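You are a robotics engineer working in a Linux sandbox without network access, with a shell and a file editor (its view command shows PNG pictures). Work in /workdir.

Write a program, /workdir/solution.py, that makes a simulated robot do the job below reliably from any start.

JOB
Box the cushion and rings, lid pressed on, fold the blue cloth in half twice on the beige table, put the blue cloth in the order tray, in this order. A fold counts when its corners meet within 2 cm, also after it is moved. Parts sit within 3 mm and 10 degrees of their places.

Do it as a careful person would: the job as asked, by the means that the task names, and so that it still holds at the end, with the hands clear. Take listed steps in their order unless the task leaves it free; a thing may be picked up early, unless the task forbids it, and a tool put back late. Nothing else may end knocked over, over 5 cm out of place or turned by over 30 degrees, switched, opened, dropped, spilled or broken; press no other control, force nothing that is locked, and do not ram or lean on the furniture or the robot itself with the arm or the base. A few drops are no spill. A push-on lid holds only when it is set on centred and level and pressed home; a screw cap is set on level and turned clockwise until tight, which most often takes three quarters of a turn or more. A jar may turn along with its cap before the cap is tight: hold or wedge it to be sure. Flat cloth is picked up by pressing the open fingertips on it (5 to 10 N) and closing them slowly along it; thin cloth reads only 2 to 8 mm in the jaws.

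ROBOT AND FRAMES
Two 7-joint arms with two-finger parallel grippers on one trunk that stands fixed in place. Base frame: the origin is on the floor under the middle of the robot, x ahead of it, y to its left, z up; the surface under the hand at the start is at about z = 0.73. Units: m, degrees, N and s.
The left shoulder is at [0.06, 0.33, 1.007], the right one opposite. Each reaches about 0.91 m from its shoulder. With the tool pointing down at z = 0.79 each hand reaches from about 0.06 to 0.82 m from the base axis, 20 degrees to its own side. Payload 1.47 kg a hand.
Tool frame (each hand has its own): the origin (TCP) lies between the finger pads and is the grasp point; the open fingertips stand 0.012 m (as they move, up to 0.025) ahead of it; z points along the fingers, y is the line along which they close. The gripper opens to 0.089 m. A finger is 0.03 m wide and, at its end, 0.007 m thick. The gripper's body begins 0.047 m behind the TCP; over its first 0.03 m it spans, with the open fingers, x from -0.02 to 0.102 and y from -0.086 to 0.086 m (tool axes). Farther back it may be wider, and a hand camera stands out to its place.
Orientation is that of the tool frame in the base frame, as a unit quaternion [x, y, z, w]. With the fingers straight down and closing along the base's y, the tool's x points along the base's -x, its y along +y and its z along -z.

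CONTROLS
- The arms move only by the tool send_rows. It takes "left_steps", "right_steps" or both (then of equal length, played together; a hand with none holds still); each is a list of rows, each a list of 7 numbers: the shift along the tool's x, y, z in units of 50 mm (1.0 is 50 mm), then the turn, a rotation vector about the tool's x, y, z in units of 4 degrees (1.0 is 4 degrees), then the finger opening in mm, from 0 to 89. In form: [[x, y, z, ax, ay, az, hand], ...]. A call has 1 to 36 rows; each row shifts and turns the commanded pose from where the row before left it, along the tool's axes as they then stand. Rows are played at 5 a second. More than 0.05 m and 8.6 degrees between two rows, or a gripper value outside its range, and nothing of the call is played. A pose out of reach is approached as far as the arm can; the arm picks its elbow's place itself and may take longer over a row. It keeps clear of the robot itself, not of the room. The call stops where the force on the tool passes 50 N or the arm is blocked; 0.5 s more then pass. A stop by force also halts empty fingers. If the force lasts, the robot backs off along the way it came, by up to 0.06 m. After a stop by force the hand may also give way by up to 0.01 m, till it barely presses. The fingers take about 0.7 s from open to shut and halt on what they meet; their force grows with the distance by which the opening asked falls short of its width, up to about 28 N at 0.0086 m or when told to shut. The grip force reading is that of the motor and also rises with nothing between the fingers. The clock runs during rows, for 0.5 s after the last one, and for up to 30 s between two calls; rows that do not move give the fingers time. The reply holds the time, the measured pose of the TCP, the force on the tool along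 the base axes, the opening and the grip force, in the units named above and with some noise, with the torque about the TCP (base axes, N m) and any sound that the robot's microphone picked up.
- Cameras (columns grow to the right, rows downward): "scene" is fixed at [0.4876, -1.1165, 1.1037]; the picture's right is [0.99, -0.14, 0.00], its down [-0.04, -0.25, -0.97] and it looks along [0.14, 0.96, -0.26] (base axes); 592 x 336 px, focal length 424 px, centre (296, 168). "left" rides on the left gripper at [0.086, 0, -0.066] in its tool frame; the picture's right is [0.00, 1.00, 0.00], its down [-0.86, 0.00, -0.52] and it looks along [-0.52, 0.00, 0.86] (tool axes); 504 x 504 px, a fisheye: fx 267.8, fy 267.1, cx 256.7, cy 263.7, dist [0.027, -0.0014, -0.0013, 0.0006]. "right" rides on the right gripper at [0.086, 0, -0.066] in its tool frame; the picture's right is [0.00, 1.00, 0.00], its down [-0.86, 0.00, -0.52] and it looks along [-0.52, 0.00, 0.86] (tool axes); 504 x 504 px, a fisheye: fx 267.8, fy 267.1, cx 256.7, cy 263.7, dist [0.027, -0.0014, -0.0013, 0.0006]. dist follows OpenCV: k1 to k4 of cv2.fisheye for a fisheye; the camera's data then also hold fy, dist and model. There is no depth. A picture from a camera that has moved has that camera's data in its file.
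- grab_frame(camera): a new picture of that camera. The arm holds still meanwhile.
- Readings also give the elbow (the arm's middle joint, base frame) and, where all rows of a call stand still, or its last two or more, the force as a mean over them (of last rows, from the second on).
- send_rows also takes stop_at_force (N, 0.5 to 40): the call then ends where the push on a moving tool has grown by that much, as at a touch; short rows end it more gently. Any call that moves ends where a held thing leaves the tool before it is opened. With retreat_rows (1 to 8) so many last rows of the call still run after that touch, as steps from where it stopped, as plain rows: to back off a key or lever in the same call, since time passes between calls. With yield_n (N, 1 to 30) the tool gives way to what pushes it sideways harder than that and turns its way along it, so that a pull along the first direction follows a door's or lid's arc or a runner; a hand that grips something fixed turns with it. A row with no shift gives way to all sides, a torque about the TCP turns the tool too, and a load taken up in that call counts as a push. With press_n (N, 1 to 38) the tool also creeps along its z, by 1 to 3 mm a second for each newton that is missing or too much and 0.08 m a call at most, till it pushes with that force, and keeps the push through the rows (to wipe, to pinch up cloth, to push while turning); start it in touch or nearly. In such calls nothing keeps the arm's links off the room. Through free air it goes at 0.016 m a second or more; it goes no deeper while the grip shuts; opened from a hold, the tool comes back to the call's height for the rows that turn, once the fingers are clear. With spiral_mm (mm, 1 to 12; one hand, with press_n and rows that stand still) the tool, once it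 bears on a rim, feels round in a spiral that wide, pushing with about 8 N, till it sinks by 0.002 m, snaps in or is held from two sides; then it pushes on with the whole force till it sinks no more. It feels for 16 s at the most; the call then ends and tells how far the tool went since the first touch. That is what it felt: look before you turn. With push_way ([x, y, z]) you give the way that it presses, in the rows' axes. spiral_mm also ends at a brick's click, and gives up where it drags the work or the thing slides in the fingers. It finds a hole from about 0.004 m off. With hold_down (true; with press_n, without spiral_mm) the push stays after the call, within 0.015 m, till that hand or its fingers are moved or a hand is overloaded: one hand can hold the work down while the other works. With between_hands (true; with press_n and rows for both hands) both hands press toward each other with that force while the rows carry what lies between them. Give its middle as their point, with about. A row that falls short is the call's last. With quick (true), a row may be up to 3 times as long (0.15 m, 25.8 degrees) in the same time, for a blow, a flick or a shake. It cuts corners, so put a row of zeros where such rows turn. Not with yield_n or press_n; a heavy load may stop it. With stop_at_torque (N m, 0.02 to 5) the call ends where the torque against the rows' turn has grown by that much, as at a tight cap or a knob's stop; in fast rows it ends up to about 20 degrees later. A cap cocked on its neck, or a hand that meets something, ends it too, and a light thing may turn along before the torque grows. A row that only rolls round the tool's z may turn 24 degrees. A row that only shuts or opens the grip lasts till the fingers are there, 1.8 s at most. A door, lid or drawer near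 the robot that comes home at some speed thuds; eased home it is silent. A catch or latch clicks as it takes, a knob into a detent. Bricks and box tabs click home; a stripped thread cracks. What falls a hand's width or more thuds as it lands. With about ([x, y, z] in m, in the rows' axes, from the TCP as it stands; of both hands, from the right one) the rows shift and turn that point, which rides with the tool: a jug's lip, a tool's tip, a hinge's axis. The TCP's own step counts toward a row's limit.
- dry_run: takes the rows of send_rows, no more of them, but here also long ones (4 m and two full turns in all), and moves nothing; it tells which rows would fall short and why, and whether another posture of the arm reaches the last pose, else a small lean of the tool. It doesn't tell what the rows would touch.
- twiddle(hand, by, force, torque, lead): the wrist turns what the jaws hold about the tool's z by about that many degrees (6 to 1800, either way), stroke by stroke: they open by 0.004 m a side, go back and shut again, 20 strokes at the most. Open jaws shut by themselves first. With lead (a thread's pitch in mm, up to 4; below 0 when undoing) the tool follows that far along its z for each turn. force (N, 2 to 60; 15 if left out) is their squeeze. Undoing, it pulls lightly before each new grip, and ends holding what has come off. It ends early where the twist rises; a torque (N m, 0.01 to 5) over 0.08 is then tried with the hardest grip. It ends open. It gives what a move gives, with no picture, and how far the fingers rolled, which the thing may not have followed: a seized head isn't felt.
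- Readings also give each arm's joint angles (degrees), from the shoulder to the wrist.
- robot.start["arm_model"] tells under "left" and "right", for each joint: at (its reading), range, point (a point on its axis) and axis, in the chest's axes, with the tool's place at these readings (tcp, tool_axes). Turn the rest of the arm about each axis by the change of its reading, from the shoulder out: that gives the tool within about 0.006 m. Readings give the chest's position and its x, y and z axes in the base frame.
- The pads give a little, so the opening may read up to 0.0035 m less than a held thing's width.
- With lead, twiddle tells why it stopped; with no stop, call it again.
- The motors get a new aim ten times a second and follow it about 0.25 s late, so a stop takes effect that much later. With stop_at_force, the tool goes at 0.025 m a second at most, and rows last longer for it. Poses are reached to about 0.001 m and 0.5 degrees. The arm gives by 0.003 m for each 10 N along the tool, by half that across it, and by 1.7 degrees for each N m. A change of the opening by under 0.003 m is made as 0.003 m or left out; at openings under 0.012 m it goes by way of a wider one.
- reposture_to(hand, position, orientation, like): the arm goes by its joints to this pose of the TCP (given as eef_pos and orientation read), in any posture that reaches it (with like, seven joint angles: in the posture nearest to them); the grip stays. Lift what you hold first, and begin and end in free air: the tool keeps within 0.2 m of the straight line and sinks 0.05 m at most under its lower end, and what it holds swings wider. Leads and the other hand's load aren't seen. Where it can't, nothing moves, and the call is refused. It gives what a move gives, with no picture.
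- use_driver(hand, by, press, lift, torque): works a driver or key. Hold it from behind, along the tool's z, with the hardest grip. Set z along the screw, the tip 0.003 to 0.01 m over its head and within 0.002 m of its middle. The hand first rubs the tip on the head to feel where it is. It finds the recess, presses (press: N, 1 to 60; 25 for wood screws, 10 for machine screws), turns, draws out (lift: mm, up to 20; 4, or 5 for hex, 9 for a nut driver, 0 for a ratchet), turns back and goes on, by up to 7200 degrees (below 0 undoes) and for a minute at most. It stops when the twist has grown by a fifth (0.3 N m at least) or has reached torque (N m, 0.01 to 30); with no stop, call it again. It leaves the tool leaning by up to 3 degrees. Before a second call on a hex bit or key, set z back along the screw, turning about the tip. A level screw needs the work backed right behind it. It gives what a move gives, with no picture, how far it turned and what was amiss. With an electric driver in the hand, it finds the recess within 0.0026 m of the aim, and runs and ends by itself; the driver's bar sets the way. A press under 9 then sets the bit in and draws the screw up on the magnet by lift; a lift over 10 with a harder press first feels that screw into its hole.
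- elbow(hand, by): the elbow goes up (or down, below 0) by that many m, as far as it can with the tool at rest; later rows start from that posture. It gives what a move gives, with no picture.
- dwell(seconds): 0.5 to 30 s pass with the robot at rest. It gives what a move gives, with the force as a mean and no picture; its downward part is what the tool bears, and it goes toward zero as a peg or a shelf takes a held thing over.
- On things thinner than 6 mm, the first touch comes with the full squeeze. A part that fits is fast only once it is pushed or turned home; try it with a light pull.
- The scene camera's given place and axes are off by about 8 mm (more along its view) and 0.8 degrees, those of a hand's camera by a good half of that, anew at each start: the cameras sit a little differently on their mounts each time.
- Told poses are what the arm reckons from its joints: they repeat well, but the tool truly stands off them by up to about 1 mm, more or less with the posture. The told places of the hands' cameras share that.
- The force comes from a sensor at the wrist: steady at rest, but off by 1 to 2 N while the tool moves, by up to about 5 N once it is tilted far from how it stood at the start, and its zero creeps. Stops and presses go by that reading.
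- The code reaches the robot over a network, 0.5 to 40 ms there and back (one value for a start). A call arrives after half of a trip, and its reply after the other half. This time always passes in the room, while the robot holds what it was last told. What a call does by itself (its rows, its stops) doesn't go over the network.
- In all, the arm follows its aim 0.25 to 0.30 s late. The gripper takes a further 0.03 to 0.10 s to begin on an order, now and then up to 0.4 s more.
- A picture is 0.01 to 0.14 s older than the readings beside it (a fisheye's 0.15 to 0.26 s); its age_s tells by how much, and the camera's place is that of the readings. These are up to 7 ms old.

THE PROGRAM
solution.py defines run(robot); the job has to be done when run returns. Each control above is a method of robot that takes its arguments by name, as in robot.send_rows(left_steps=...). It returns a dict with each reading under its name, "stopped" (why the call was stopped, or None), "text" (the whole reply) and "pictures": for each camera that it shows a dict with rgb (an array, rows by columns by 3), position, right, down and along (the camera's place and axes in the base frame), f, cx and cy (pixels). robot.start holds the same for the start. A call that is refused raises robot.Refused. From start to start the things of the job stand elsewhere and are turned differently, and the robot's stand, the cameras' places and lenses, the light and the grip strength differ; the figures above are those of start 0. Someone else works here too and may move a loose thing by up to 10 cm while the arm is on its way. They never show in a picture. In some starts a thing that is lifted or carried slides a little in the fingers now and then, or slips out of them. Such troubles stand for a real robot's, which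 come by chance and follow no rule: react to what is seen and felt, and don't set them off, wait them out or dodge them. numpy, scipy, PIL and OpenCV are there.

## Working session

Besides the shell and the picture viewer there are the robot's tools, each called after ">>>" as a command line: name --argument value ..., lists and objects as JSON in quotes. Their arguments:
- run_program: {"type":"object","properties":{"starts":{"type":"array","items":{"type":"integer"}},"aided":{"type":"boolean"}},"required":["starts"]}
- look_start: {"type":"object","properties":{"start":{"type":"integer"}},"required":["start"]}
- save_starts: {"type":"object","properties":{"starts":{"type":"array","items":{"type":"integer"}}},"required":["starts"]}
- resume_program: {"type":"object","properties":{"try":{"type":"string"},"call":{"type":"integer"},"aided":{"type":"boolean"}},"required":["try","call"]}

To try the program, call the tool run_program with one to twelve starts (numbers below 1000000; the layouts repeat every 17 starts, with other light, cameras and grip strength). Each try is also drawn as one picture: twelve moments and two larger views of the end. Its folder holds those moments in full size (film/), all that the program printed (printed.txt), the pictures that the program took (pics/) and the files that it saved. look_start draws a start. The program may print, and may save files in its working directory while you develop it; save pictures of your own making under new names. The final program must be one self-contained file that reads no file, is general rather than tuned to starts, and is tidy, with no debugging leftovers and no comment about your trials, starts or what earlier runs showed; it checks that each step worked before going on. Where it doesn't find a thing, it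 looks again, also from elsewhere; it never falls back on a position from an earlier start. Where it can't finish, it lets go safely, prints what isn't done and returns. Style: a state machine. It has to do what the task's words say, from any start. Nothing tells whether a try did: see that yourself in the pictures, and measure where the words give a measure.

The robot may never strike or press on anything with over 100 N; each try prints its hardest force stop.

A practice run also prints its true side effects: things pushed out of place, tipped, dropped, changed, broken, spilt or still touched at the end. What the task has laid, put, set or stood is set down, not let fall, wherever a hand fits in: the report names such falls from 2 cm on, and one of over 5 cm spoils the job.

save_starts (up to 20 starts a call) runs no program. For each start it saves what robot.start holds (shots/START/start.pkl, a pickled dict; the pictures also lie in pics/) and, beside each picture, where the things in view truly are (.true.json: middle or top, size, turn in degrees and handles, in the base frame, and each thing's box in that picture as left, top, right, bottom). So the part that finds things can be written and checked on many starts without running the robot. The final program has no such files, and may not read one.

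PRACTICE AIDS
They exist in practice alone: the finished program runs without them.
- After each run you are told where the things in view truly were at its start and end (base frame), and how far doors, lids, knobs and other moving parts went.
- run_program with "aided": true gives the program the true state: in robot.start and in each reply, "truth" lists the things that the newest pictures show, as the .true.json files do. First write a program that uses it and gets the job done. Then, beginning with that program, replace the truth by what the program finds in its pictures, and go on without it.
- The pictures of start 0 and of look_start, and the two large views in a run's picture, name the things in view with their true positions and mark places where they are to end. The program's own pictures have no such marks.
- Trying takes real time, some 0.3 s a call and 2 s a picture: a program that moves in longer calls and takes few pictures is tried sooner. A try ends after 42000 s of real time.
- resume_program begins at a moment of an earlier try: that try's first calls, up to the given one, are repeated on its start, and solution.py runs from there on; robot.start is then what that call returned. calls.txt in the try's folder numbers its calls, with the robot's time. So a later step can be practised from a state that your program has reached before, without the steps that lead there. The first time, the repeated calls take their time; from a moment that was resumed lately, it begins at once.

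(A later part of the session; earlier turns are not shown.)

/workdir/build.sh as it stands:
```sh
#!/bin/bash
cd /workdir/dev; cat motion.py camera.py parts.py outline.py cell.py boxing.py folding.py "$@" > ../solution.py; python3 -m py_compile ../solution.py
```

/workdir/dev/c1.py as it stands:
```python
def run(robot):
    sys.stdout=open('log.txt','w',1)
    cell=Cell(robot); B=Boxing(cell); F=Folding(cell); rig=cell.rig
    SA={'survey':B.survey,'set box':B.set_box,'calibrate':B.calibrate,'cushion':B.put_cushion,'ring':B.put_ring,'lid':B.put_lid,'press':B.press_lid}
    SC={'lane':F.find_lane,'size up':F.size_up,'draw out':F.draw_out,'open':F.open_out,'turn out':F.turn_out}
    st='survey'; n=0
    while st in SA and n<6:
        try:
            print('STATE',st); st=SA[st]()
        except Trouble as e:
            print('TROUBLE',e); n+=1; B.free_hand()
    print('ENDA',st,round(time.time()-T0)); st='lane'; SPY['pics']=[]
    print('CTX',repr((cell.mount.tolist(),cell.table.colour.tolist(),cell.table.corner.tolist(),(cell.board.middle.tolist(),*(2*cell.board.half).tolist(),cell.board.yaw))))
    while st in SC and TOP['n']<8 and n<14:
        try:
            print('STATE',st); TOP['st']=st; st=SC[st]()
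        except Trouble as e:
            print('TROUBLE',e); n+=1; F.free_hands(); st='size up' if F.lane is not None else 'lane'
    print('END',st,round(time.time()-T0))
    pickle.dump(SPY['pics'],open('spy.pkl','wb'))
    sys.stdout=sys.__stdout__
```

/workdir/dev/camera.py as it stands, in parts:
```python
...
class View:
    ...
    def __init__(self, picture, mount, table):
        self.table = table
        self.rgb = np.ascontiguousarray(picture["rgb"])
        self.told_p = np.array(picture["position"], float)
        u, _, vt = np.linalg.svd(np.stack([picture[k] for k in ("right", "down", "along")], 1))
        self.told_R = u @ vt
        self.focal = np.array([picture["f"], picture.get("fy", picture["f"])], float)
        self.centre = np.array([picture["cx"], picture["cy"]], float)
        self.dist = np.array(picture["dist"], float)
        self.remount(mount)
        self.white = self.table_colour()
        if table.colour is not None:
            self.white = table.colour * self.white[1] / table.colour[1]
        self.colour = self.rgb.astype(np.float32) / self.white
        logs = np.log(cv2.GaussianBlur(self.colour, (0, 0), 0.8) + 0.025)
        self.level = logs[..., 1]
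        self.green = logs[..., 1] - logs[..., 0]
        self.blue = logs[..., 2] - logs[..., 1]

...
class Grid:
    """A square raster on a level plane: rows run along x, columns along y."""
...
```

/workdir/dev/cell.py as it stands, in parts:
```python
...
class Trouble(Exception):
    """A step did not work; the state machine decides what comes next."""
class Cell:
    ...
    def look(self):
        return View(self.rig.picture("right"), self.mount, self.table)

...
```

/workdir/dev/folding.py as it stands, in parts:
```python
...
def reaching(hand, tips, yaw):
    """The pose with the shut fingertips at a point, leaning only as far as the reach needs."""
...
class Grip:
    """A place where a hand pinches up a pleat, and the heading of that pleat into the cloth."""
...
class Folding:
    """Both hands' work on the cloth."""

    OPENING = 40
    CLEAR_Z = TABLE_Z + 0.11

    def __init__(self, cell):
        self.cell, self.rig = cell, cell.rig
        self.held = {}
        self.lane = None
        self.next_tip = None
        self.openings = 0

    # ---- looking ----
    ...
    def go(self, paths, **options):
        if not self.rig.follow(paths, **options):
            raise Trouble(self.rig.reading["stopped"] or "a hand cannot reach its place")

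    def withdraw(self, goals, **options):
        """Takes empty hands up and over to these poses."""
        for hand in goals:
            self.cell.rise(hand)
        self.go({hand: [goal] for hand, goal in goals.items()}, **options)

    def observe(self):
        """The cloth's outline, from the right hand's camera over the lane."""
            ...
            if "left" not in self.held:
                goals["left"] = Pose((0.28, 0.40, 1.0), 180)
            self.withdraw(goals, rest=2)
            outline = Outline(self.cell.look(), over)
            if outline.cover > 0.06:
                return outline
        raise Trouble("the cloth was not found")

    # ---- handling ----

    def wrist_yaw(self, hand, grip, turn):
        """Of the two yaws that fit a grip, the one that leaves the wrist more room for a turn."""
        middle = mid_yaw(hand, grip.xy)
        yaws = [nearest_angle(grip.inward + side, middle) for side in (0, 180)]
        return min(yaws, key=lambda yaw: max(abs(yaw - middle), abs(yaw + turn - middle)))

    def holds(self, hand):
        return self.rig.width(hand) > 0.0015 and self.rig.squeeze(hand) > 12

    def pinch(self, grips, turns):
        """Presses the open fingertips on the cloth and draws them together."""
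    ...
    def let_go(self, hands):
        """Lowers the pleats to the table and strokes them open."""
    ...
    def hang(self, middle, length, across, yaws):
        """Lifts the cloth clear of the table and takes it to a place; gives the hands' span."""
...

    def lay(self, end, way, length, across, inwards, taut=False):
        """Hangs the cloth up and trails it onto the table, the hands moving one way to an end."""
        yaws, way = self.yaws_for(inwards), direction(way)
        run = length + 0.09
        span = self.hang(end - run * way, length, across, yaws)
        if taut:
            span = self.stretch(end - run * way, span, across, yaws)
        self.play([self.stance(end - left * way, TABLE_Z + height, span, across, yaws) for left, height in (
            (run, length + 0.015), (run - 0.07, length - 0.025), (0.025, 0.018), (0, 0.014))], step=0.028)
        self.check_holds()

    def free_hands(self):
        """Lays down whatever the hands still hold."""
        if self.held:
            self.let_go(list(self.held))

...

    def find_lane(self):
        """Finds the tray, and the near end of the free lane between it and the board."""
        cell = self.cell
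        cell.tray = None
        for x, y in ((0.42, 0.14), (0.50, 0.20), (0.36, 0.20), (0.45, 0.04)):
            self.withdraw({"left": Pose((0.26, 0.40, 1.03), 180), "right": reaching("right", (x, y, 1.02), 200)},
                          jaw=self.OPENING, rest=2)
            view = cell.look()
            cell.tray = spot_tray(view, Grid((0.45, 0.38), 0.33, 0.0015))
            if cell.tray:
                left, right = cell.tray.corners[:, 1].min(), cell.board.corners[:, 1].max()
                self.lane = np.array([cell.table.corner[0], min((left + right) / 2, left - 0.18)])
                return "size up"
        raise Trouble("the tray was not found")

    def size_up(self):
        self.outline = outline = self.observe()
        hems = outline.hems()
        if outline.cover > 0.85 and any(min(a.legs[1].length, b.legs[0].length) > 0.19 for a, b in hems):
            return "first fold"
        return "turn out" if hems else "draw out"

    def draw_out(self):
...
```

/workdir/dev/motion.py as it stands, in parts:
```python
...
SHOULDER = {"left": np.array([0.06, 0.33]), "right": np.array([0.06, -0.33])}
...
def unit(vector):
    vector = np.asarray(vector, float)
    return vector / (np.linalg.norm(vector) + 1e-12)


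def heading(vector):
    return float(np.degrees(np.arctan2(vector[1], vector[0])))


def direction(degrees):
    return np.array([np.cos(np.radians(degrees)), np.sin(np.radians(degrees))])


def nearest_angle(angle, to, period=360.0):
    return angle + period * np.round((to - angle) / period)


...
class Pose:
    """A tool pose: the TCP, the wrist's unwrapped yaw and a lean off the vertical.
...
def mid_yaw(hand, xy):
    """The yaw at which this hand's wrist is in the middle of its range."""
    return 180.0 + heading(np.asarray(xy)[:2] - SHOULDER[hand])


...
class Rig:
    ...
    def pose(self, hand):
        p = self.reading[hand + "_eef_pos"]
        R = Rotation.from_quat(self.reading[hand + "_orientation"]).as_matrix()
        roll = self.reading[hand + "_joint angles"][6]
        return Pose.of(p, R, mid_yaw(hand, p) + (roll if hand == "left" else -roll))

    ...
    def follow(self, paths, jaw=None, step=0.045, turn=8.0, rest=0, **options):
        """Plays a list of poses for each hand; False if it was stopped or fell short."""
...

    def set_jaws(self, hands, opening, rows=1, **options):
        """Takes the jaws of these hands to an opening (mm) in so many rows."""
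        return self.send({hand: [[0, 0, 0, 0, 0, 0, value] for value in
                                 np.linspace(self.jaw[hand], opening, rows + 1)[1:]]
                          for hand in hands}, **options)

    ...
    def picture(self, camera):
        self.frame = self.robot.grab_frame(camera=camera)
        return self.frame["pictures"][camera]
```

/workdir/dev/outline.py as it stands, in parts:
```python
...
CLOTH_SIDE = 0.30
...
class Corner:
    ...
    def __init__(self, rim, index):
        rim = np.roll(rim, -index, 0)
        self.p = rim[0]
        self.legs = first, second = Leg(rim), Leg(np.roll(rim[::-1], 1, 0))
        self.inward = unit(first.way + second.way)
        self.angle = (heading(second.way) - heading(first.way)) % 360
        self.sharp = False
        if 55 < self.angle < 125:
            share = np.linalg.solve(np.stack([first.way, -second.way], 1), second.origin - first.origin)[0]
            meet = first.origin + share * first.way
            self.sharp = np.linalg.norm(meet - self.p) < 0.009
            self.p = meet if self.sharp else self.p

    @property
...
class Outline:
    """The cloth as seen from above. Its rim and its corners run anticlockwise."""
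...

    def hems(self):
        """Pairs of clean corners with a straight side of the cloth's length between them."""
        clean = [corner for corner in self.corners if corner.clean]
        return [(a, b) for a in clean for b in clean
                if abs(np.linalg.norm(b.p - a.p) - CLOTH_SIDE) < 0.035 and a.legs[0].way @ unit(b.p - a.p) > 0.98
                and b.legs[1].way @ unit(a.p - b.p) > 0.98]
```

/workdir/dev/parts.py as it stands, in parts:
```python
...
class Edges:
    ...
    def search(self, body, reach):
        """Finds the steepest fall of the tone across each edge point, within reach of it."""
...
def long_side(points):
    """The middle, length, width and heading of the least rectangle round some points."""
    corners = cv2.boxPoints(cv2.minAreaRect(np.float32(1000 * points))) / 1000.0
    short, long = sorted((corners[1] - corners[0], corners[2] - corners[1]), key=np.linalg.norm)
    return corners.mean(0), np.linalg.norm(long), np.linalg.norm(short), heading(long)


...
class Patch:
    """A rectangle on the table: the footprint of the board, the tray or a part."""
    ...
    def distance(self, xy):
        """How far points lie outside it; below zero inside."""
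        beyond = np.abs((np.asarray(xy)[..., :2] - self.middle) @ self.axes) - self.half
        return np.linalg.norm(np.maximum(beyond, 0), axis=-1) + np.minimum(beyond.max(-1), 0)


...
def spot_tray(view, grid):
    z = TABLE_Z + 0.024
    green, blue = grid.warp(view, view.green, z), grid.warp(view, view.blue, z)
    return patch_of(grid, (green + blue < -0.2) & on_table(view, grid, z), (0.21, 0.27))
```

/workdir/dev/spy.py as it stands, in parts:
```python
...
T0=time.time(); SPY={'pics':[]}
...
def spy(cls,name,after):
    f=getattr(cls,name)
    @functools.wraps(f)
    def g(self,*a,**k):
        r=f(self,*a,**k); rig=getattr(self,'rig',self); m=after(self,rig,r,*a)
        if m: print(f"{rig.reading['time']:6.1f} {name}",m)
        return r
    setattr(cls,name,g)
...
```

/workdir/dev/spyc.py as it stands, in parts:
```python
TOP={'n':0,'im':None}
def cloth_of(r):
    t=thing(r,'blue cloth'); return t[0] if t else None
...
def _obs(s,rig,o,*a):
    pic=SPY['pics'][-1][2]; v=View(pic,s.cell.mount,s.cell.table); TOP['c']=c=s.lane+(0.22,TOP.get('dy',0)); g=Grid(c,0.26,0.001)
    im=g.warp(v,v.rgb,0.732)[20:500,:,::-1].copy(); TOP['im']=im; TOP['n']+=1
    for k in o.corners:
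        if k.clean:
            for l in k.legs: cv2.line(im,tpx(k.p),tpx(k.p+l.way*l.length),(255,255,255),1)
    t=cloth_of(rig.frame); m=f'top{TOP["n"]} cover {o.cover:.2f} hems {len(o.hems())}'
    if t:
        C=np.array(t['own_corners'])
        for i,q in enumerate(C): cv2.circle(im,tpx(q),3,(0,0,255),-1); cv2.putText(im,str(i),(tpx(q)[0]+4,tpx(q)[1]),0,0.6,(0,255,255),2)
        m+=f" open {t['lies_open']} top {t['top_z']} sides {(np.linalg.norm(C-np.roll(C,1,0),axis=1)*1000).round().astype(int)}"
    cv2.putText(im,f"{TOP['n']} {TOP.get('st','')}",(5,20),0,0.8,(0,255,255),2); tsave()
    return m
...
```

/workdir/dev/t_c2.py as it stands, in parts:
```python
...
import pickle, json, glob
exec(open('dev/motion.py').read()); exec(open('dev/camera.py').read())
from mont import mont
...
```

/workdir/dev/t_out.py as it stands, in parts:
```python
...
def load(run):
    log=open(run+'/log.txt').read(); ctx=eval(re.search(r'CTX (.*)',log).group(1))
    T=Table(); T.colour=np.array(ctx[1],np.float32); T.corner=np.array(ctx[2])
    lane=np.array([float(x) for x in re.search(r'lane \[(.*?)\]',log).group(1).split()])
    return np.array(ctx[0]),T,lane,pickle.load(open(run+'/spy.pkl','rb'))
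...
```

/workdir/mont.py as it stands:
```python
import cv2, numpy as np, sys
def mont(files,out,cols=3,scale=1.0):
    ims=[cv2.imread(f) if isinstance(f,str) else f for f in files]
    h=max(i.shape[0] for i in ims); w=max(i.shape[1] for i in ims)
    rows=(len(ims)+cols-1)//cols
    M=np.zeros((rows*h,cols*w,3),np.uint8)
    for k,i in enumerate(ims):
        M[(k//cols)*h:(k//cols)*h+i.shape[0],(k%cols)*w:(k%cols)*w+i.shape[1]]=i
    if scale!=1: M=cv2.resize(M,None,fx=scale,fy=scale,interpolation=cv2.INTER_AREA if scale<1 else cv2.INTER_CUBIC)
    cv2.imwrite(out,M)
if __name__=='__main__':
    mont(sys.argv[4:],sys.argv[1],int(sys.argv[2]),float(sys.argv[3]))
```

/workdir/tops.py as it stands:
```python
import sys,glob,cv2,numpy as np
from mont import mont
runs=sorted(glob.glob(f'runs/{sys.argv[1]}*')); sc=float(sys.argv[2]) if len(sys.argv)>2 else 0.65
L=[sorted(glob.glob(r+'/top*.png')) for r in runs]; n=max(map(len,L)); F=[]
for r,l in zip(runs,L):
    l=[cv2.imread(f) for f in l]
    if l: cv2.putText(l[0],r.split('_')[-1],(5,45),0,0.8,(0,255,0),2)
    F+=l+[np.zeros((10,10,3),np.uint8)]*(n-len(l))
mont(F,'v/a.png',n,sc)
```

```bash
cd /workdir && cat > dev/t_j.py <<'EOF'
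import pickle,numpy as np,glob
s=pickle.load(open('shots/0/start.pkl','rb'))
for h in('left','right'): print(h,[j['range'] for j in s['arm_model'][h]['joints']] if 'joints' in s['arm_model'][h] else s['arm_model'][h])
for r in sorted(glob.glob('runs/023_*')):
    P=pickle.load(open(r+'/spy.pkl','rb'))
    for t,cam,pic,truth,rd in P[:4]: print(r[-2:],t,rd['right_eef_pos'],rd['right_joint angles'],'L',rd['left_joint angles'])
import json
print([x for x in json.load(open(glob.glob('shots/0/pics/*right*.true.json')[0])) if 'cloth' in str(x)] if True else '')
EOF
python3 dev/t_j.py | cut -c1-900
```

```text
left {'at': [28.76, -3.58, 2.46, 109.46, 0.15, 74.09, -148.88], 'range': [[-175.0, 175.0], [-116.0, 118.0], [-175.0, 175.0], [-3.0, 181.0], [-175.0, 175.0], [-95.0, 178.0], [-175.0, 175.0]], 'point': [[0.06, 0.33, 0.0], [0.06, 0.33, 0.0], [0.044, 0.3388, 0.2924], [0.0888, 0.3116, 0.2957], [0.3887, 0.13, 0.2765], [0.3887, 0.13, 0.2765], [0.4537, 0.0906, 0.1795]], 'axis': [[0.0, 0.0, -1.0], [0.4811, 0.8767, 0.0], [0.0547, -0.03, -0.9981], [0.5182, 0.8553, 0.0027], [-0.8229, 0.4978, 0.2738], [0.5176, 0.8556, 0.0001], [-0.0003, 0.0, 1.0]], 'slides': [False, False, False, False, False, False, False], 'tcp': [0.4538, 0.0906, 0.0297], 'tool_axes': [[-1.0, 0.0008, -0.0003], [0.0008, 1.0, 0.0], [0.0003, 0.0, -1.0]]}
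right {'at': [75.04, -27.08, -61.06, 122.92, -24.69, 72.6, -155.36], 'range': [[-175.0, 175.0], [-116.0, 118.0], [-175.0, 175.0], [-3.0, 181.0], [-175.0, 175.0], [-95.0, 178.0], [-175.0, 175.0]], 'point': [[0.06, -0.33, 0.0], [0.06, -0.33, 0.0], [0.0256, -0.4589, 0.2609], [0.0758, -0.4489, 0.2724], [0.4054, -0.3329, 0.2373], [0.4054, -0.3329, 0.2373], [0.4744, -0.3012, 0.1403]], 'axis': [[0.0, 0.0, 1.0], [-0.9661, 0.2582, 0.0], [-0.1175, -0.4398, 0.8904], [-0.2663, 0.8777, 0.3984], [0.867, 0.3988, -0.2989], [-0.4179, 0.9085, -0.0002], [0.0001, -0.0001, -1.0]], 'slides': [False, False, False, False, False, False, False], 'tcp': [0.4744, -0.3012, -0.0095], 'tool_axes': [[-1.0, -0.0011, -0.0001], [-0.0011, 1.0, -0.0001], [0.0001, -0.0001, -1.0]]}
t0 196.1 [0.4198, 0.1386, 1.0463] [82.2, 29.0, -43.2, 72.3, 19.5, 85.8, 21.1] L [-9.4, -55.7, -6.2, 148.2, -5.1, 87.3, -13.0]
t0 198.1 [0.3692, -0.0617, 1.025] [93.0, -19.6, -45.3, 120.7, -14.5, 74.1, 53.4] L [-9.2, -51.7, -5.9, 151.5, -5.0, 80.1, -11.7]
t0 228.3 [0.3703, -0.0613, 1.0262] [93.6, -19.9, -45.9, 120.7, -14.7, 73.9, 53.9] L [19.9, -10.6, 27.0, 167.8, 12.9, 22.1, 2.4]
t0 269.8 [0.3715, -0.0606, 1.0248] [148.4, 30.4, -120.5, 119.7, 26.1, 78.0, 18.5] L [26.7, -12.3, 16.5, 170.0, 9.0, 21.9, -40.4]
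t1 218.6 [0.4181, 0.1406, 1.0438] [70.1, 25.2, -24.2, 73.1, 10.1, 83.6, 26.7] L [5.4, -57.8, -15.0, 147.8, -12.7, 89.1, -2.5]
t1 220.4 [0.3724, -0.0066, 1.025] [73.3, -6.3, -26.0, 113.6, -2.9, 72.0, 48.4] L [5.8, -53.9, -16.5, 151.0, -13.5, 82.0, -2.3]
t1 249.9 [0.3726, -0.0077, 1.0252] [74.6, -6.5, -27.3, 113.7, -3.1, 72.0, 48.5] L [32.7, -16.3, 2.2, 174.2, 1.8, 21.8, 1.5]
t1 300.9 [0.3721, -0.0054, 1.0252] [87.2, -7.0, -38.9, 113.2, -4.7, 72.3, 50.0] L [35.5, -19.6, -7.1, 176.0, -5.4, 23.7, -41.3]
t2 91.5 [0.4207, 0.14, 1.0446] [37.9, 25.4, 20.5, 72.0, -8.6, 84.2, 37.4] L [16.4, -60.7, -21.1, 147.2, -18.2, 91.7, 5.2]
t2 93.1 [0.4965, 0.1954, 1.0452] [38.5, 33.5, 19.0, 63.7, -11.7, 70.6, 35.8] L [16.4, -60.6, -21.1, 147.2, -18.2, 91.7, 5.2]
t2 94.9 [0.4758, 0.0955, 1.0243] [34.2, 25.0, 15.5, 75.3, -6.3, 80.6, 49.6] L [16.7, -57.4, -23.5, 150.7, -19.9, 84.4, 5.4]
t2 128.3 [0.4764, 0.0956, 1.0243] [32.4, 25.2, 18.3, 75.3, -8.1, 80.6, 50.2] L [41.0, -5.1, -36.7, 161.8, -8.1, 22.3, -19.9]
t4 217.6 [0.4207, 0.14, 1.0475] [48.2, 23.9, 5.8, 72.3, -2.3, 83.6, 33.8] L [-6.2, -55.9, -8.2, 148.2, -6.7, 87.5, -10.5]
t4 219.1 [0.4213, 0.0459, 1.0251] [44.2, 8.6, 2.0, 96.9, 0.0, 74.7, 46.4] L [-5.8, -51.9, -8.6, 151.3, -6.8, 80.4, -10.0]
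t4 252.0 [0.4197, 0.0459, 1.025] [41.8, 8.4, 4.7, 97.3, -0.4, 74.6, 46.2] L [11.7, -11.3, 8.1, 169.9, 5.3, 21.3, -17.3]
t4 288.3 [0.4212, 0.0464, 1.0245] [47.2, 8.1, -1.1, 97.8, 0.0, 73.7, 46.2] L [14.2, -12.5, 2.5, 170.8, 1.6, 21.2, -59.4]
t7 196.2 [0.4202, 0.1406, 1.0458] [48.4, 24.3, 5.9, 72.0, -2.5, 83.9, 33.8] L [20.3, -61.8, -22.8, 146.9, -20.1, 92.9, 8.0]
t7 197.8 [0.4282, 0.0458, 1.0242] [44.0, 9.2, 1.8, 96.3, -0.2, 74.4, 45.8] L [21.2, -59.2, -26.4, 150.4, -22.3, 85.9, 8.4]
t7 241.7 [0.4279, 0.0464, 1.0247] [36.8, 9.5, 9.8, 96.0, -1.8, 74.7, 46.9] L [23.9, -59.4, -27.8, 149.8, -23.6, 86.9, 10.3]
t7 275.9 [0.4279, 0.0459, 1.0254] [34.9, 9.4, 11.6, 96.0, -1.7, 74.7, 46.8] L [52.3, -13.4, -40.8, 168.4, -22.7, 23.2, 1.3]
[]
```

```bash
cd /workdir && python3 - <<'EOF'
import re
p='dev/motion.py'; s=open(p).read()
s=s.replace('''    def set_jaws(self''','''    def unwind(self, hand):
        """Brings an arm whose elbow has swung aside back upright; the hand has to be high up."""
        joints, now = self.reading[hand + "_joint angles"], self.pose(hand)
        if abs(joints[2]) < 50:
            return
        aim = heading(now.p[:2] - SHOULDER[hand]) * (1 if hand == "right" else -1)
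        roll = (now.yaw - mid_yaw(hand, now.p)) * (1 if hand == "left" else -1)
        try:
            self.reading = self.robot.reposture_to(
                hand=hand, position=now.p.tolist(), orientation=Rotation.from_matrix(now.R).as_quat().tolist(),
                like=[aim, 0.0, 0.0, joints[3], 0.0, joints[5], float(np.clip(roll, -170, 170))])
        except self.robot.Refused:
            pass

    def set_jaws(self''')
open(p,'w').write(s)

p='dev/outline.py'; s=open(p).read()
s=s.replace('''            self.sharp = np.linalg.norm(meet - self.p) < 0.009
            self.p = meet if self.sharp else self.p
''','''            away = np.linalg.norm(rim - meet, axis=1)
            self.sharp = away.min() < np.interp(min(first.length, second.length), [0.06, 0.14], [0.009, 0.02])
            if self.sharp:
                self.p = meet if away.min() < 0.009 else rim[np.argmin(away)]
''')
s=s.replace('''    def hems(self):''','''    def quad(self):
        """The four points that stand out most, anticlockwise from the near right one."""
        yaw = nearest_angle(long_side(self.rim)[3], 0, 90)
        return np.array([self.rim[np.argmax(self.rim @ direction(yaw + turn))] for turn in (225, 315, 45, 135)])

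    def hems(self):''')
open(p,'w').write(s)

p='dev/folding.py'; s=open(p).read()
s=s.replace('''        self.go({hand: [goal] for hand, goal in goals.items()}, **options)

''','''        for _ in range(2):
            arrived = self.rig.follow({hand: [goal] for hand, goal in goals.items()}, **options)
            for hand in goals:
                if self.rig.pose(hand).p[2] > 0.95:
                    self.rig.unwind(hand)
            if arrived:
                return
        raise Trouble("a hand cannot reach its place")

''')
s=s.replace('''        if outline.cover > 0.85 and any(min(a.legs[1].length, b.legs[0].length) > 0.19 for a, b in hems):
            return "first fold"
        return "turn out" if hems else "draw out"
''','''        quad = outline.quad()
        if outline.cover > 0.95 and np.linalg.norm(quad[:2] - quad[2:], axis=1).min() > 1.34 * CLOTH_SIDE:
            return "first fold"
        return "turn out" if hems and outline.cover > 0.45 else "draw out"
''')
s+='''
    def first_fold(self):
        """Lifts the cloth by the middle line between its sides, and trails it out doubled."""
        quad = self.outline.quad()
        right, left = (quad[0] + quad[1]) / 2, (quad[2] + quad[3]) / 2
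        across = unit(left - right)
        self.pinch({"right": Grip.near(right, across, 0.022), "left": Grip.near(left, -across, 0.022)},
                   {"right": 0, "left": 0})
        self.lay(self.lane + (0.14, 0), 180, 0.14, 90, {"left": -90, "right": 90}, taut=True)
        self.let_go(["left", "right"])
        self.outline = self.observe()
        return "second fold"

    def second_fold(self):
        """Lifts the strip by the middle line between its ends, and trails it out doubled."""
        quad = self.outline.quad()
        near, far = (quad[0] + quad[3]) / 2, (quad[1] + quad[2]) / 2
        self.withdraw({"right": Cell.PARK["right"]})
        self.pinch({"left": Grip((near + far) / 2, heading(far - near))}, {"left": 0})
        self.lay(self.lane + (0.21, 0.07), 90, 0.14, 90, {"left": 0})
        self.let_go(["left"])
        self.outline = self.observe()
        return "deliver"
'''
open(p,'w').write(s)
EOF
cat > dev/mkctx.py <<'EOF'
import glob,re,json,numpy as np
D={}
for r in sorted(glob.glob('/workdir/runs/*/log.txt')):
    log=open(r).read(); m=re.search(r'CTX (.*)',log); l=re.search(r'lane \[(.*?)\] tray \[(.*?)\] \[(.*?)\] (\S+)',log)
    j=glob.glob(r[:-7]+'pics/000_scene.json')
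    if m and l and j:
        f=lambda s:[float(x) for x in s.split()]
        D[tuple(np.round(json.load(open(j[0]))['position'],3).tolist())]=(eval(m.group(1)),f(l.group(1)),f(l.group(2)),f(l.group(3)),float(l.group(4)))
open('/workdir/dev/ctx.py','w').write('CTX='+repr(D)+'''
def restore(robot):
    sys.stdout=open('log.txt','w',1)
    cell=Cell(robot); F=Folding(cell)
    p=np.array(robot.grab_frame(camera='scene')['pictures']['scene']['position'])
    c,lane,tm,th,ty=CTX[min(CTX,key=lambda k:np.linalg.norm(p-k))]
    cell.mount=np.array(c[0]); cell.table.colour=np.array(c[1],np.float32); cell.table.corner=np.array(c[2]); cell.board=Patch(*c[3])
    cell.tray=Patch(tm,2*th[0],2*th[1],ty); F.lane=np.array(lane)
    print('CTX',repr(c)); print(f'lane {F.lane} tray {np.array(tm)} {np.array(th)} {ty}')
    return cell,F
def finish():
    print('END',round(time.time()-T0)); pickle.dump(SPY['pics'],open('spy.pkl','wb')); sys.stdout=sys.__stdout__
def drive(F,st,stop,most=8):
    SC={'lane':'find_lane','size up':'size_up','draw out':'draw_out','open':'open_out','turn out':'turn_out','first fold':'first_fold','second fold':'second_fold','deliver':'deliver'}
    n=0
    while st in SC and st!=stop and TOP['n']<most and n<4:
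        try:
            print('STATE',st); TOP['st']=st; st=getattr(F,SC[st])()
        except Trouble as e:
            print('TROUBLE',e); n+=1; F.free_hands(); st='size up' if F.lane is not None else 'lane'
    print('STOP',st)
''')
print(len(D))
EOF
python3 dev/mkctx.py
cat > dev/c2.py <<'EOF'
def run(robot):
    cell,F=restore(robot)
    drive(F,'size up','deliver',3)
    finish()
EOF
python3 - <<'EOF'
p='/workdir/dev/spyc.py'; s=open(p).read()
s=s.replace('''.round().astype(int)}"''','''.round().astype(int)} diag {(np.linalg.norm(C[:2]-C[2:],axis=1)*1000).round().astype(int)} z {((C[:,2]-.73)*1000).round().astype(int)}"''')
s=s.replace('''    cv2.putText(im,f"{TOP['n']} ''','''    Q=o.quad(); m+=f" quad {(np.linalg.norm(Q-np.roll(Q,-1,0),axis=1)*1000).round().astype(int)}"
    cv2.putText(im,f"{TOP['n']} ''')
open(p,'w').write(s)
EOF
./build.sh spy.py spyc.py ctx.py c2.py; tail -2 runs/023_start7/calls.txt; tail -2 runs/023_start1/calls.txt
```

```text
5
217 382.1 s send_rows
218 382.1 s grab_frame
224 382.2 s send_rows
225 382.2 s grab_frame
```

>>> resume_program --try "023_start7" --call 218 --aided true

```text
start 7: the program ran to its end; ended at 462 s after 43 calls; force stops 0; side effects: none; picture: runs/024_start7/film.png
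truly, at the start (base frame, m): ring box middle [0.479, -0.032, 0.738], turned 5.0 degrees; ring cushion middle [0.529, -0.284, 0.747], turned -161.0 degrees; copper ring middle [0.385, -0.2, 0.75], turned -110.0 degrees; copper ring middle [0.526, -0.119, 0.741], turned -130.0 degrees; copper ring middle [0.311, -0.214, 0.75], turned 80.0 degrees; ring box lid middle [0.51, -0.215, 0.751], turned 177.0 degrees; blue cloth middle [0.482, 0.215, 0.746], its own corners [[0.531, 0.117, 0.731], [0.491, 0.215, 0.731], [0.406, 0.355, 0.731], [0.553, 0.213, 0.731]], 26% lying open; beige table top [0.646, 0.152, 0.73], turned 90.0 degrees; order tray top [0.44, 0.492, 0.734], turned -105.0 degrees; grey work board middle [0.38, -0.213, 0.737], turned -84.0 degrees; order tray middle [0.44, 0.492, 0.744], turned -105.0 degrees
truly, at the end (base frame, m): ring box middle [0.697, -0.249, 0.738], turned 1.0 degrees; ring cushion middle [0.696, -0.249, 0.746], turned -179.0 degrees; copper ring middle [0.67, -0.249, 0.758], turned -179.0 degrees; copper ring middle [0.723, -0.248, 0.758], turned -179.0 degrees; copper ring middle [0.696, -0.248, 0.758], turned 1.0 degrees; ring box lid middle [0.697, -0.249, 0.762], turned -179.0 degrees; blue cloth middle [0.458, 0.135, 0.736], its own corners [[0.526, 0.06, 0.733], [0.532, 0.072, 0.735], [0.53, 0.055, 0.731], [0.518, 0.052, 0.735]], 25% lying open; beige table top [0.646, 0.152, 0.73], turned 90.0 degrees; order tray top [0.44, 0.492, 0.734], turned -105.0 degrees; order tray middle [0.44, 0.492, 0.744], turned -105.0 degrees; grey work board middle [0.379, -0.217, 0.737], turned -85.0 degrees
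```

```bash
cd /workdir && tail -n +3 runs/024_start7/log.txt | cut -c1-200; rm -f v/a.png; python3 tops.py 024 1.0; cat runs/024_start7/calls.txt | tail -44 | tr '\n' ';' | sed 's/ s send_rows//g'
```

```text
STATE size up
 383.4 observe top1 cover 1.02 hems 9 open 0.93 top 0.745 sides [290 293 305 316] diag [427 424] z [1 5 2 2] quad [288 299 303 311]
STATE first fold
 402.1 shut w 0.0026 F 18.7
 405.2 shut w 0.0026 F 24.5
 406.6 pinch [('right', 0.0026, 18.1, 268), ('left', 0.0026, 24.9, 88)]
 412.7 stretch 0.261 -> 0.276 w 0.0026 0.0026
 426.7 observe top2 cover 0.55 hems 3 open 0.5 top 0.743 sides [  3 303   7 311] diag [309 305] z [1 3 6 1] quad [152 308 148 322]
STATE second fold
 447.3 shut w 0.0038 F 16.8
 448.7 pinch [('left', 0.0035, 27.7, 184)]
 462.3 observe top3 cover 0.29 hems 0 open 0.25 top 0.753 sides [11 14 18 13] diag [ 7 24] z [3 5 1 5] quad [153 156 160 164]
STOP deliver
END 1426
218 382.1 s grab_frame;219 382.2 s grab_frame;220 383.4;221 383.4 s grab_frame;222 387.0;223 389.5;224 390.6;225 399.0;226 399.8;227 401.1;228 402.1;229 402.9;230 404.3;231 405.2;232 406.6;233 410.0;234 411.4;235 412.7;236 416.1;237 417.6;238 418.3;239 419.9;240 420.6;241 422.0;242 423.4;243 426.7;244 426.7 s grab_frame;245 429.4;246 432.0;247 434.5;248 435.7;249 442.8;250 443.6;251 446.1;252 447.3;253 448.7;254 451.9;255 454.8;256 456.2;257 457.0;258 458.4;259 459.5;260 462.3;261 462.3 s grab_frame;
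```

View /workdir/v/a.png

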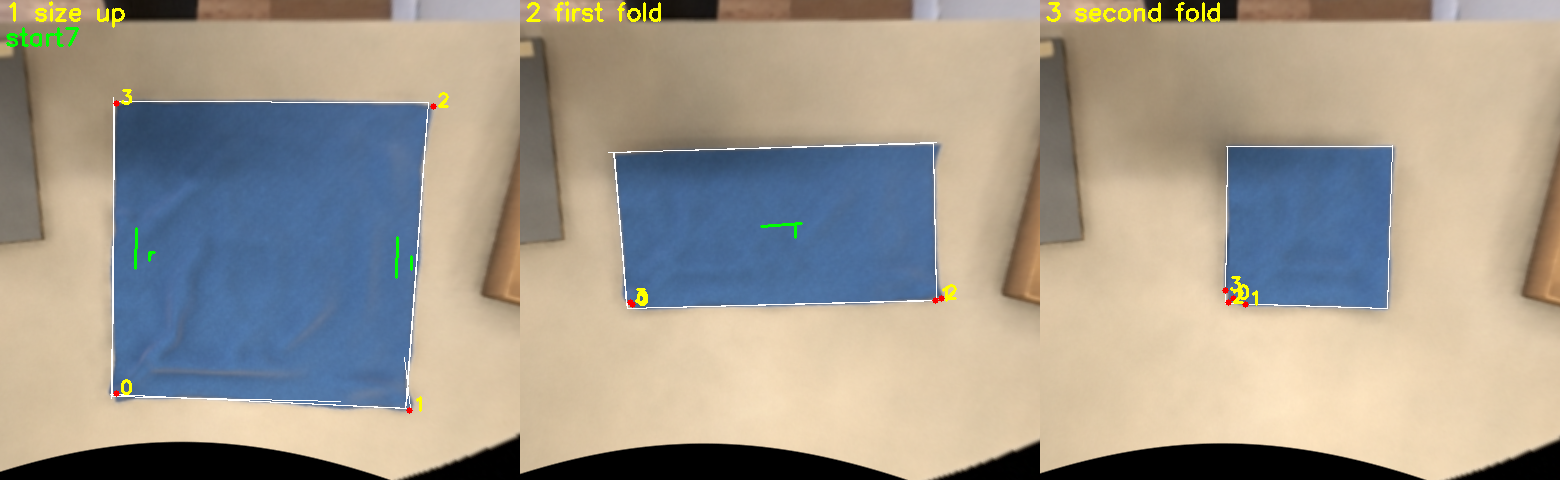

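```bash
cd /workdir && python3 - <<'EOF'
p='dev/folding.py'; s=open(p).read()
s=s.replace('''    def find_lane(self):
        """Finds the tray, and the near end of the free lane between it and the board."""
        cell = self.cell
        cell.tray = None
        for x, y in ((0.42, 0.14), (0.50, 0.20), (0.36, 0.20), (0.45, 0.04)):
            self.withdraw({"left": Pose((0.26, 0.40, 1.03), 180), "right": reaching("right", (x, y, 1.02), 200)},
                          jaw=self.OPENING, rest=2)
            view = cell.look()
            cell.tray = spot_tray(view, Grid((0.45, 0.38), 0.33, 0.0015))
            if cell.tray:
                left, right = cell.tray.corners[:, 1].min(), cell.board.corners[:, 1].max()
                self.lane = np.array([cell.table.corner[0], min((left + right) / 2, left - 0.18)])
                return "size up"
        raise Trouble("the tray was not found")
''','''    def find_lane(self):
        """Finds the near end of the free lane between the tray and the board."""
        cell = self.cell
        self.find_tray()
        left, right = cell.tray.corners[:, 1].min(), cell.board.corners[:, 1].max()
        self.lane = np.array([cell.table.corner[0], min((left + right) / 2, left - 0.18)])
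        return "size up"
''')
s=s.replace('''    # ---- handling ----

    def wrist_yaw''','''    def find_tray(self):
        """Finds the tray; gives the view that shows it."""
        for x, y in ((0.42, 0.14), (0.50, 0.20), (0.36, 0.20), (0.45, 0.04)):
            self.withdraw({"left": Pose((0.26, 0.40, 1.03), 180), "right": reaching("right", (x, y, 1.02), 200)},
                          jaw=self.OPENING, rest=2)
            view = self.cell.look()
            tray = spot_tray(view, Grid((0.45, 0.38), 0.33, 0.0015))
            if tray:
                self.cell.tray = tray
                return view
        raise Trouble("the tray was not found")

    # ---- handling ----

    def wrist_yaw''')
s=s.replace('''    def lay(self, end, way, length, across, inwards, taut=False):''','''    def lay(self, end, way, length, across, inwards, taut=False, rim=0.0):''')
s=s.replace("span = self.hang(end - run * way, length, across, yaws)","span = self.hang(end - run * way, length + rim, across, yaws)")
s=s.replace("(run, length + 0.015), (run - 0.07, length - 0.025), (0.025, 0.018), (0, 0.014))], step=0.028)",
"(run, length + 0.015 + rim), (run - 0.07, length - 0.025 + rim / 2), (0.025, 0.018 + rim / 4), (0, 0.014 + rim / 4))], step=0.028)")
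s+='''
    def deliver(self):
        """Lifts the folded cloth by its last crease and trails it into the tray."""
        self.find_tray()
        tray, quad = self.cell.tray, self.observe().quad()
        along = unit(quad[2] - quad[3])
        inward = direction(heading(along) - 90)
        self.withdraw({"right": Cell.PARK["right"]})
        self.pinch({"left": Grip((quad[2] + quad[3]) / 2 + self.INSET * inward, heading(along))}, {"left": 0})
        way = nearest_angle(tray.yaw, 90, 90)
        self.lay(tray.middle + 0.06 * direction(way), way, 0.14, 90, {"left": way - 90}, rim=0.028)
        self.let_go(["left"])
        self.outline = Outline(self.find_tray(), tray.middle)
        return "done"
'''
s=s.replace("    OPENING = 40\n","    OPENING = 40\n    INSET = 0.018\n")
open(p,'w').write(s)
p='dev/spyc.py'; s=open(p).read()
s+='''def _del(s,rig,r,*a):
    lane=s.lane; s.lane=s.cell.tray.middle-(0.22,0); m=_obs(s,rig,s.outline); s.lane=lane
    return m+f" in tray {s.cell.tray.distance(s.outline.rim).max():.3f}"
spy(Folding,'deliver',_del)
'''
open(p,'w').write(s)
EOF
cat > dev/c2.py <<'EOF'
def run(robot):
    cell,F=restore(robot)
    drive(F,'deliver','',2)
    finish()
EOF
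python3 dev/mkctx.py; ./build.sh spy.py spyc.py ctx.py c2.py
```

```text
5
```

>>> resume_program --try "024_start7" --call 261 --aided true

```text
start 7: the program ran to its end; ended at 503 s after 22 calls; force stops 0; side effects: none; picture: runs/025_start7/film.png
truly, at the start (base frame, m): ring box middle [0.479, -0.032, 0.738], turned 5.0 degrees; ring cushion middle [0.529, -0.284, 0.747], turned -161.0 degrees; copper ring middle [0.385, -0.2, 0.75], turned -110.0 degrees; copper ring middle [0.526, -0.119, 0.741], turned -130.0 degrees; copper ring middle [0.311, -0.214, 0.75], turned 80.0 degrees; ring box lid middle [0.51, -0.215, 0.751], turned 177.0 degrees; blue cloth middle [0.482, 0.215, 0.746], its own corners [[0.531, 0.117, 0.731], [0.491, 0.215, 0.731], [0.406, 0.355, 0.731], [0.553, 0.213, 0.731]], 26% lying open; beige table top [0.646, 0.152, 0.73], turned 90.0 degrees; order tray top [0.44, 0.492, 0.734], turned -105.0 degrees; grey work board middle [0.38, -0.213, 0.737], turned -84.0 degrees; order tray middle [0.44, 0.492, 0.744], turned -105.0 degrees
truly, at the end (base frame, m): ring box middle [0.697, -0.249, 0.738], turned 1.0 degrees; ring box lid middle [0.697, -0.249, 0.762], turned -179.0 degrees; blue cloth middle [0.442, 0.484, 0.739], its own corners [[0.499, 0.406, 0.736], [0.494, 0.397, 0.738], [0.489, 0.385, 0.737], [0.478, 0.387, 0.74]], 26% lying open; beige table top [0.646, 0.152, 0.73], turned 90.0 degrees; order tray top [0.44, 0.492, 0.734], turned -105.0 degrees; order tray middle [0.44, 0.492, 0.744], turned -105.0 degrees
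```

```bash
cd /workdir && tail -n +3 runs/025_start7/log.txt | cut -c1-200; rm -f v/a.png; python3 - <<'EOF'
import cv2,numpy as np,glob
from mont import mont
F=[cv2.imread(f) for f in sorted(glob.glob('runs/025_start7/top*.png'))]
F=[cv2.resize(f[90:390,110:410],None,fx=2,fy=2) for f in F]
fl=sorted(glob.glob('runs/025_start7/film/*')); print(fl)
mont(F,'v/a.png',2,1)
EOF
```

```text
STATE deliver
 465.6 observe top1 cover 0.29 hems 0 open 0.25 top 0.753 sides [11 14 18 13] diag [ 7 24] z [3 5 1 5] quad [155 158 159 163]
 485.3 shut w 0.0032 F 18.3
 486.6 pinch [('left', 0.0032, 18.7, 177)]
 503.0 deliver top2 cover 0.31 hems 0 open 0.26 top 0.761 sides [29 10 13 12] diag [23 19] z [ 6  8  7 10] quad [152 175 155 156] in tray -0.020
STOP done
END 498
['runs/025_start7/film/00_382s.png', 'runs/025_start7/film/01_403s.png', 'runs/025_start7/film/02_403s.png', 'runs/025_start7/film/03_427s.png', 'runs/025_start7/film/04_427s.png', 'runs/025_start7/film/05_452s.png', 'runs/025_start7/film/06_452s.png', 'runs/025_start7/film/07_462s.png', 'runs/025_start7/film/08_462s.png', 'runs/025_start7/film/09_490s.png', 'runs/025_start7/film/10_490s.png', 'runs/025_start7/film/11_503s.png']
```

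View /workdir/v/a.png

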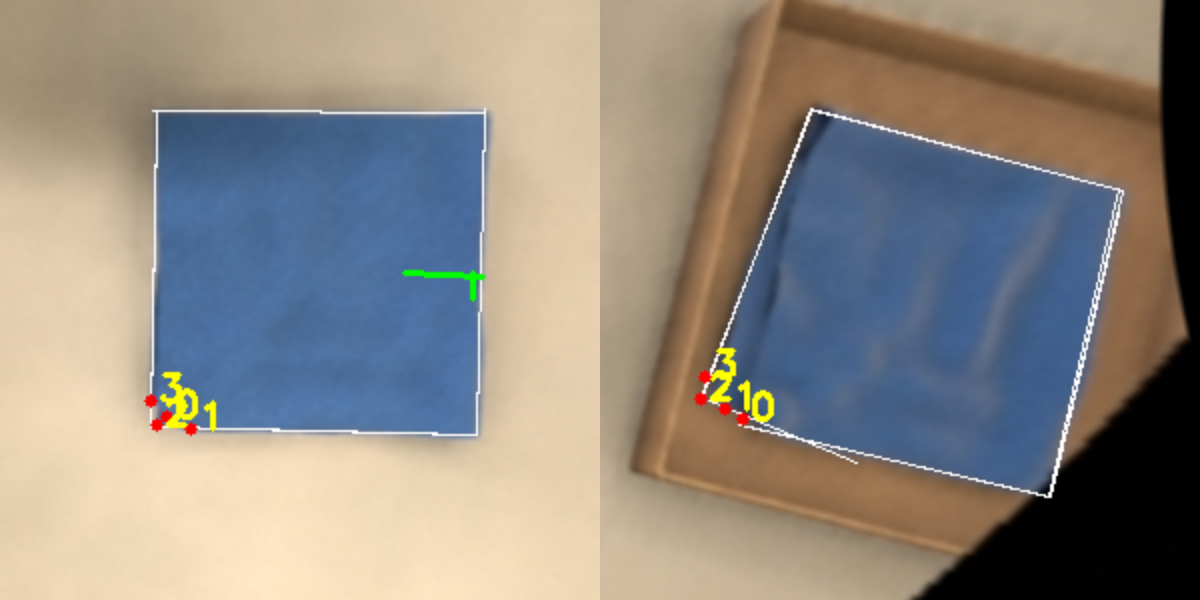

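```bash
cd /workdir && cat > dev/c3.py <<'EOF'
def rel(F,tag):
    F.rig.picture('right'); t=cloth_of(F.rig.frame)
    if t: C=np.array(t['own_corners']); print(tag,((C-C.mean(0))*1000).round().astype(int).tolist(),'max',round(1000*np.linalg.norm(C[:,None]-C,axis=2).max()))
def deliver(self):
    tray, quad = self.cell.tray, self.observe().quad()
    along = unit(quad[2] - quad[3]); inward = direction(heading(along) - 90); mid=(quad[2] + quad[3]) / 2
    self.withdraw({"right": Cell.PARK["right"]})
    way = nearest_angle(tray.yaw, 90, 90)
    if VAR==1:
        self.OPENING=24
        self.pinch({"left": Grip(mid + 0.008 * inward, heading(along))}, {"left": 0})
        self.lay(tray.middle + 0.07 * direction(way), way, 0.145, 90, {"left": way - 90}, rim=0.028)
    if VAR==2:
        self.OPENING=30
        self.pinch({"left": Grip(mid + 0.008 * inward, heading(inward))}, {"left": 0})
        self.lay(tray.middle + 0.065 * direction(way), way, 0.145, 90, {"left": way - 180}, rim=0.028)
    if VAR==3:
        self.OPENING=36
        d=unit(quad[1]-quad[3]); way+=45
        self.pinch({"left": Grip.near(quad[3],d,0.022)}, {"left": 0})
        self.lay(tray.middle + 0.085 * direction(way), way, 0.19, 90, {"left": way - 180}, rim=0.028)
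    self.let_go(["left"])
    self.outline = Outline(self.find_tray(), tray.middle)
    return "done"
Folding.deliver=deliver; spy(Folding,'deliver',_del)
def run(robot):
    cell,F=restore(robot)
    drive(F,'deliver','',2)
    finish()
EOF
cat > var.sh <<'EOF'
#!/bin/bash
echo "VAR=$1" > /workdir/dev/var.py; shift; /workdir/build.sh spy.py spyc.py ctx.py var.py "$@"
EOF
chmod +x var.sh; ./var.sh 1 c3.py
```

```text
(no output)
```

>>> resume_program --try "024_start7" --call 261 --aided true

```text
start 7: the program ran to its end; ended at 510 s after 24 calls; force stops 0; side effects: none; picture: runs/026_start7/film.png
truly, at the start (base frame, m): ring box middle [0.479, -0.032, 0.738], turned 5.0 degrees; ring cushion middle [0.529, -0.284, 0.747], turned -161.0 degrees; copper ring middle [0.385, -0.2, 0.75], turned -110.0 degrees; copper ring middle [0.526, -0.119, 0.741], turned -130.0 degrees; copper ring middle [0.311, -0.214, 0.75], turned 80.0 degrees; ring box lid middle [0.51, -0.215, 0.751], turned 177.0 degrees; blue cloth middle [0.482, 0.215, 0.746], its own corners [[0.531, 0.117, 0.731], [0.491, 0.215, 0.731], [0.406, 0.355, 0.731], [0.553, 0.213, 0.731]], 26% lying open; beige table top [0.646, 0.152, 0.73], turned 90.0 degrees; order tray top [0.44, 0.492, 0.734], turned -105.0 degrees; grey work board middle [0.38, -0.213, 0.737], turned -84.0 degrees; order tray middle [0.44, 0.492, 0.744], turned -105.0 degrees
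truly, at the end (base frame, m): ring box middle [0.697, -0.249, 0.738], turned 1.0 degrees; ring box lid middle [0.697, -0.249, 0.762], turned -179.0 degrees; blue cloth middle [0.443, 0.492, 0.739], its own corners [[0.498, 0.404, 0.736], [0.495, 0.41, 0.736], [0.493, 0.395, 0.735], [0.486, 0.398, 0.739]], 26% lying open; beige table top [0.646, 0.152, 0.73], turned 90.0 degrees; order tray top [0.44, 0.492, 0.734], turned -105.0 degrees; order tray middle [0.44, 0.492, 0.744], turned -105.0 degrees
```

```bash
cd /workdir && ./var.sh 2 c3.py
```

```text
(no output)
```

>>> resume_program --try "024_start7" --call 261 --aided true

```text
start 7: the program ran to its end; ended at 487 s after 15 calls; force stops 0; side effects: none; picture: runs/027_start7/film.png
truly, at the start (base frame, m): ring box middle [0.479, -0.032, 0.738], turned 5.0 degrees; ring cushion middle [0.529, -0.284, 0.747], turned -161.0 degrees; copper ring middle [0.385, -0.2, 0.75], turned -110.0 degrees; copper ring middle [0.526, -0.119, 0.741], turned -130.0 degrees; copper ring middle [0.311, -0.214, 0.75], turned 80.0 degrees; ring box lid middle [0.51, -0.215, 0.751], turned 177.0 degrees; blue cloth middle [0.482, 0.215, 0.746], its own corners [[0.531, 0.117, 0.731], [0.491, 0.215, 0.731], [0.406, 0.355, 0.731], [0.553, 0.213, 0.731]], 26% lying open; beige table top [0.646, 0.152, 0.73], turned 90.0 degrees; order tray top [0.44, 0.492, 0.734], turned -105.0 degrees; grey work board middle [0.38, -0.213, 0.737], turned -84.0 degrees; order tray middle [0.44, 0.492, 0.744], turned -105.0 degrees
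truly, at the end (base frame, m): ring box middle [0.697, -0.249, 0.738], turned 1.0 degrees; ring box lid middle [0.697, -0.249, 0.762], turned -179.0 degrees; blue cloth middle [0.458, 0.142, 0.735], its own corners [[0.525, 0.07, 0.735], [0.533, 0.077, 0.735], [0.528, 0.059, 0.731], [0.517, 0.056, 0.735]], 26% lying open; beige table top [0.646, 0.152, 0.73], turned 90.0 degrees; order tray top [0.44, 0.492, 0.734], turned -105.0 degrees; order tray middle [0.44, 0.492, 0.744], turned -105.0 degrees; grey work board middle [0.379, -0.217, 0.737], turned -85.0 degrees
```

```bash
cd /workdir && ./var.sh 3 c3.py
```

```text
(no output)
```

>>> resume_program --try "024_start7" --call 261 --aided true

```text
start 7: the program ran to its end; ended at 500 s after 20 calls; force stops 0; side effects: none; picture: runs/028_start7/film.png
truly, at the start (base frame, m): ring box middle [0.479, -0.032, 0.738], turned 5.0 degrees; ring cushion middle [0.529, -0.284, 0.747], turned -161.0 degrees; copper ring middle [0.385, -0.2, 0.75], turned -110.0 degrees; copper ring middle [0.526, -0.119, 0.741], turned -130.0 degrees; copper ring middle [0.311, -0.214, 0.75], turned 80.0 degrees; ring box lid middle [0.51, -0.215, 0.751], turned 177.0 degrees; blue cloth middle [0.482, 0.215, 0.746], its own corners [[0.531, 0.117, 0.731], [0.491, 0.215, 0.731], [0.406, 0.355, 0.731], [0.553, 0.213, 0.731]], 26% lying open; beige table top [0.646, 0.152, 0.73], turned 90.0 degrees; order tray top [0.44, 0.492, 0.734], turned -105.0 degrees; grey work board middle [0.38, -0.213, 0.737], turned -84.0 degrees; order tray middle [0.44, 0.492, 0.744], turned -105.0 degrees
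truly, at the end (base frame, m): ring box middle [0.697, -0.249, 0.738], turned 1.0 degrees; ring box lid middle [0.697, -0.249, 0.762], turned -179.0 degrees; blue cloth middle [0.448, 0.484, 0.746], its own corners [[0.432, 0.388, 0.742], [0.537, 0.429, 0.737], [0.537, 0.423, 0.737], [0.523, 0.423, 0.739]], 21% lying open; beige table top [0.646, 0.152, 0.73], turned 90.0 degrees; order tray top [0.44, 0.492, 0.734], turned -105.0 degrees; order tray middle [0.44, 0.492, 0.744], turned -105.0 degrees
```

```bash
cd /workdir && for r in 026 027 028; do tail -n +5 runs/${r}_start7/log.txt | cut -c1-200; done; rm -f v/a.png; python3 - <<'EOF'
import cv2,numpy as np,glob
from mont import mont
F=[cv2.imread(f) for f in sorted(glob.glob('runs/02[678]_start7/top02.png'))]
F=[cv2.resize(f[100:380,120:400],None,fx=1.5,fy=1.5) for f in F]
mont(F,'v/a.png',3,1)
EOF
```

```text
 491.3 shut w 0.0035 F 27.6
 492.7 pinch [('left', 0.0035, 27.3, 177)]
 509.7 deliver top2 cover 0.30 hems 0 open 0.26 top 0.76 sides [14  7 15  9] diag [10 15] z [6 6 5 9] quad [159 166 156 155] in tray -0.024
STOP done
END 186
 477.6 pinch [('left', 0.0019, 9.9, 87)]
TROUBLE the cloth is not between the fingers
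STATE size up
 486.9 observe top2 cover 0.29 hems 0 open 0.26 top 0.753 sides [16 11 19 12] diag [12 26] z [5 5 1 5] quad [155 153 156 158]
STOP draw out
END 80
 483.4 shut w 0.0032 F 28.0
 484.8 pinch [('left', 0.0032, 28.4, 132)]
 500.0 deliver top2 cover 0.24 hems 0 open 0.21 top 0.774 sides [ 98 113   6  14] diag [111  15] z [12  7  7  9] quad [123  97 153 194] in tray -0.012
STOP done
END 210
```

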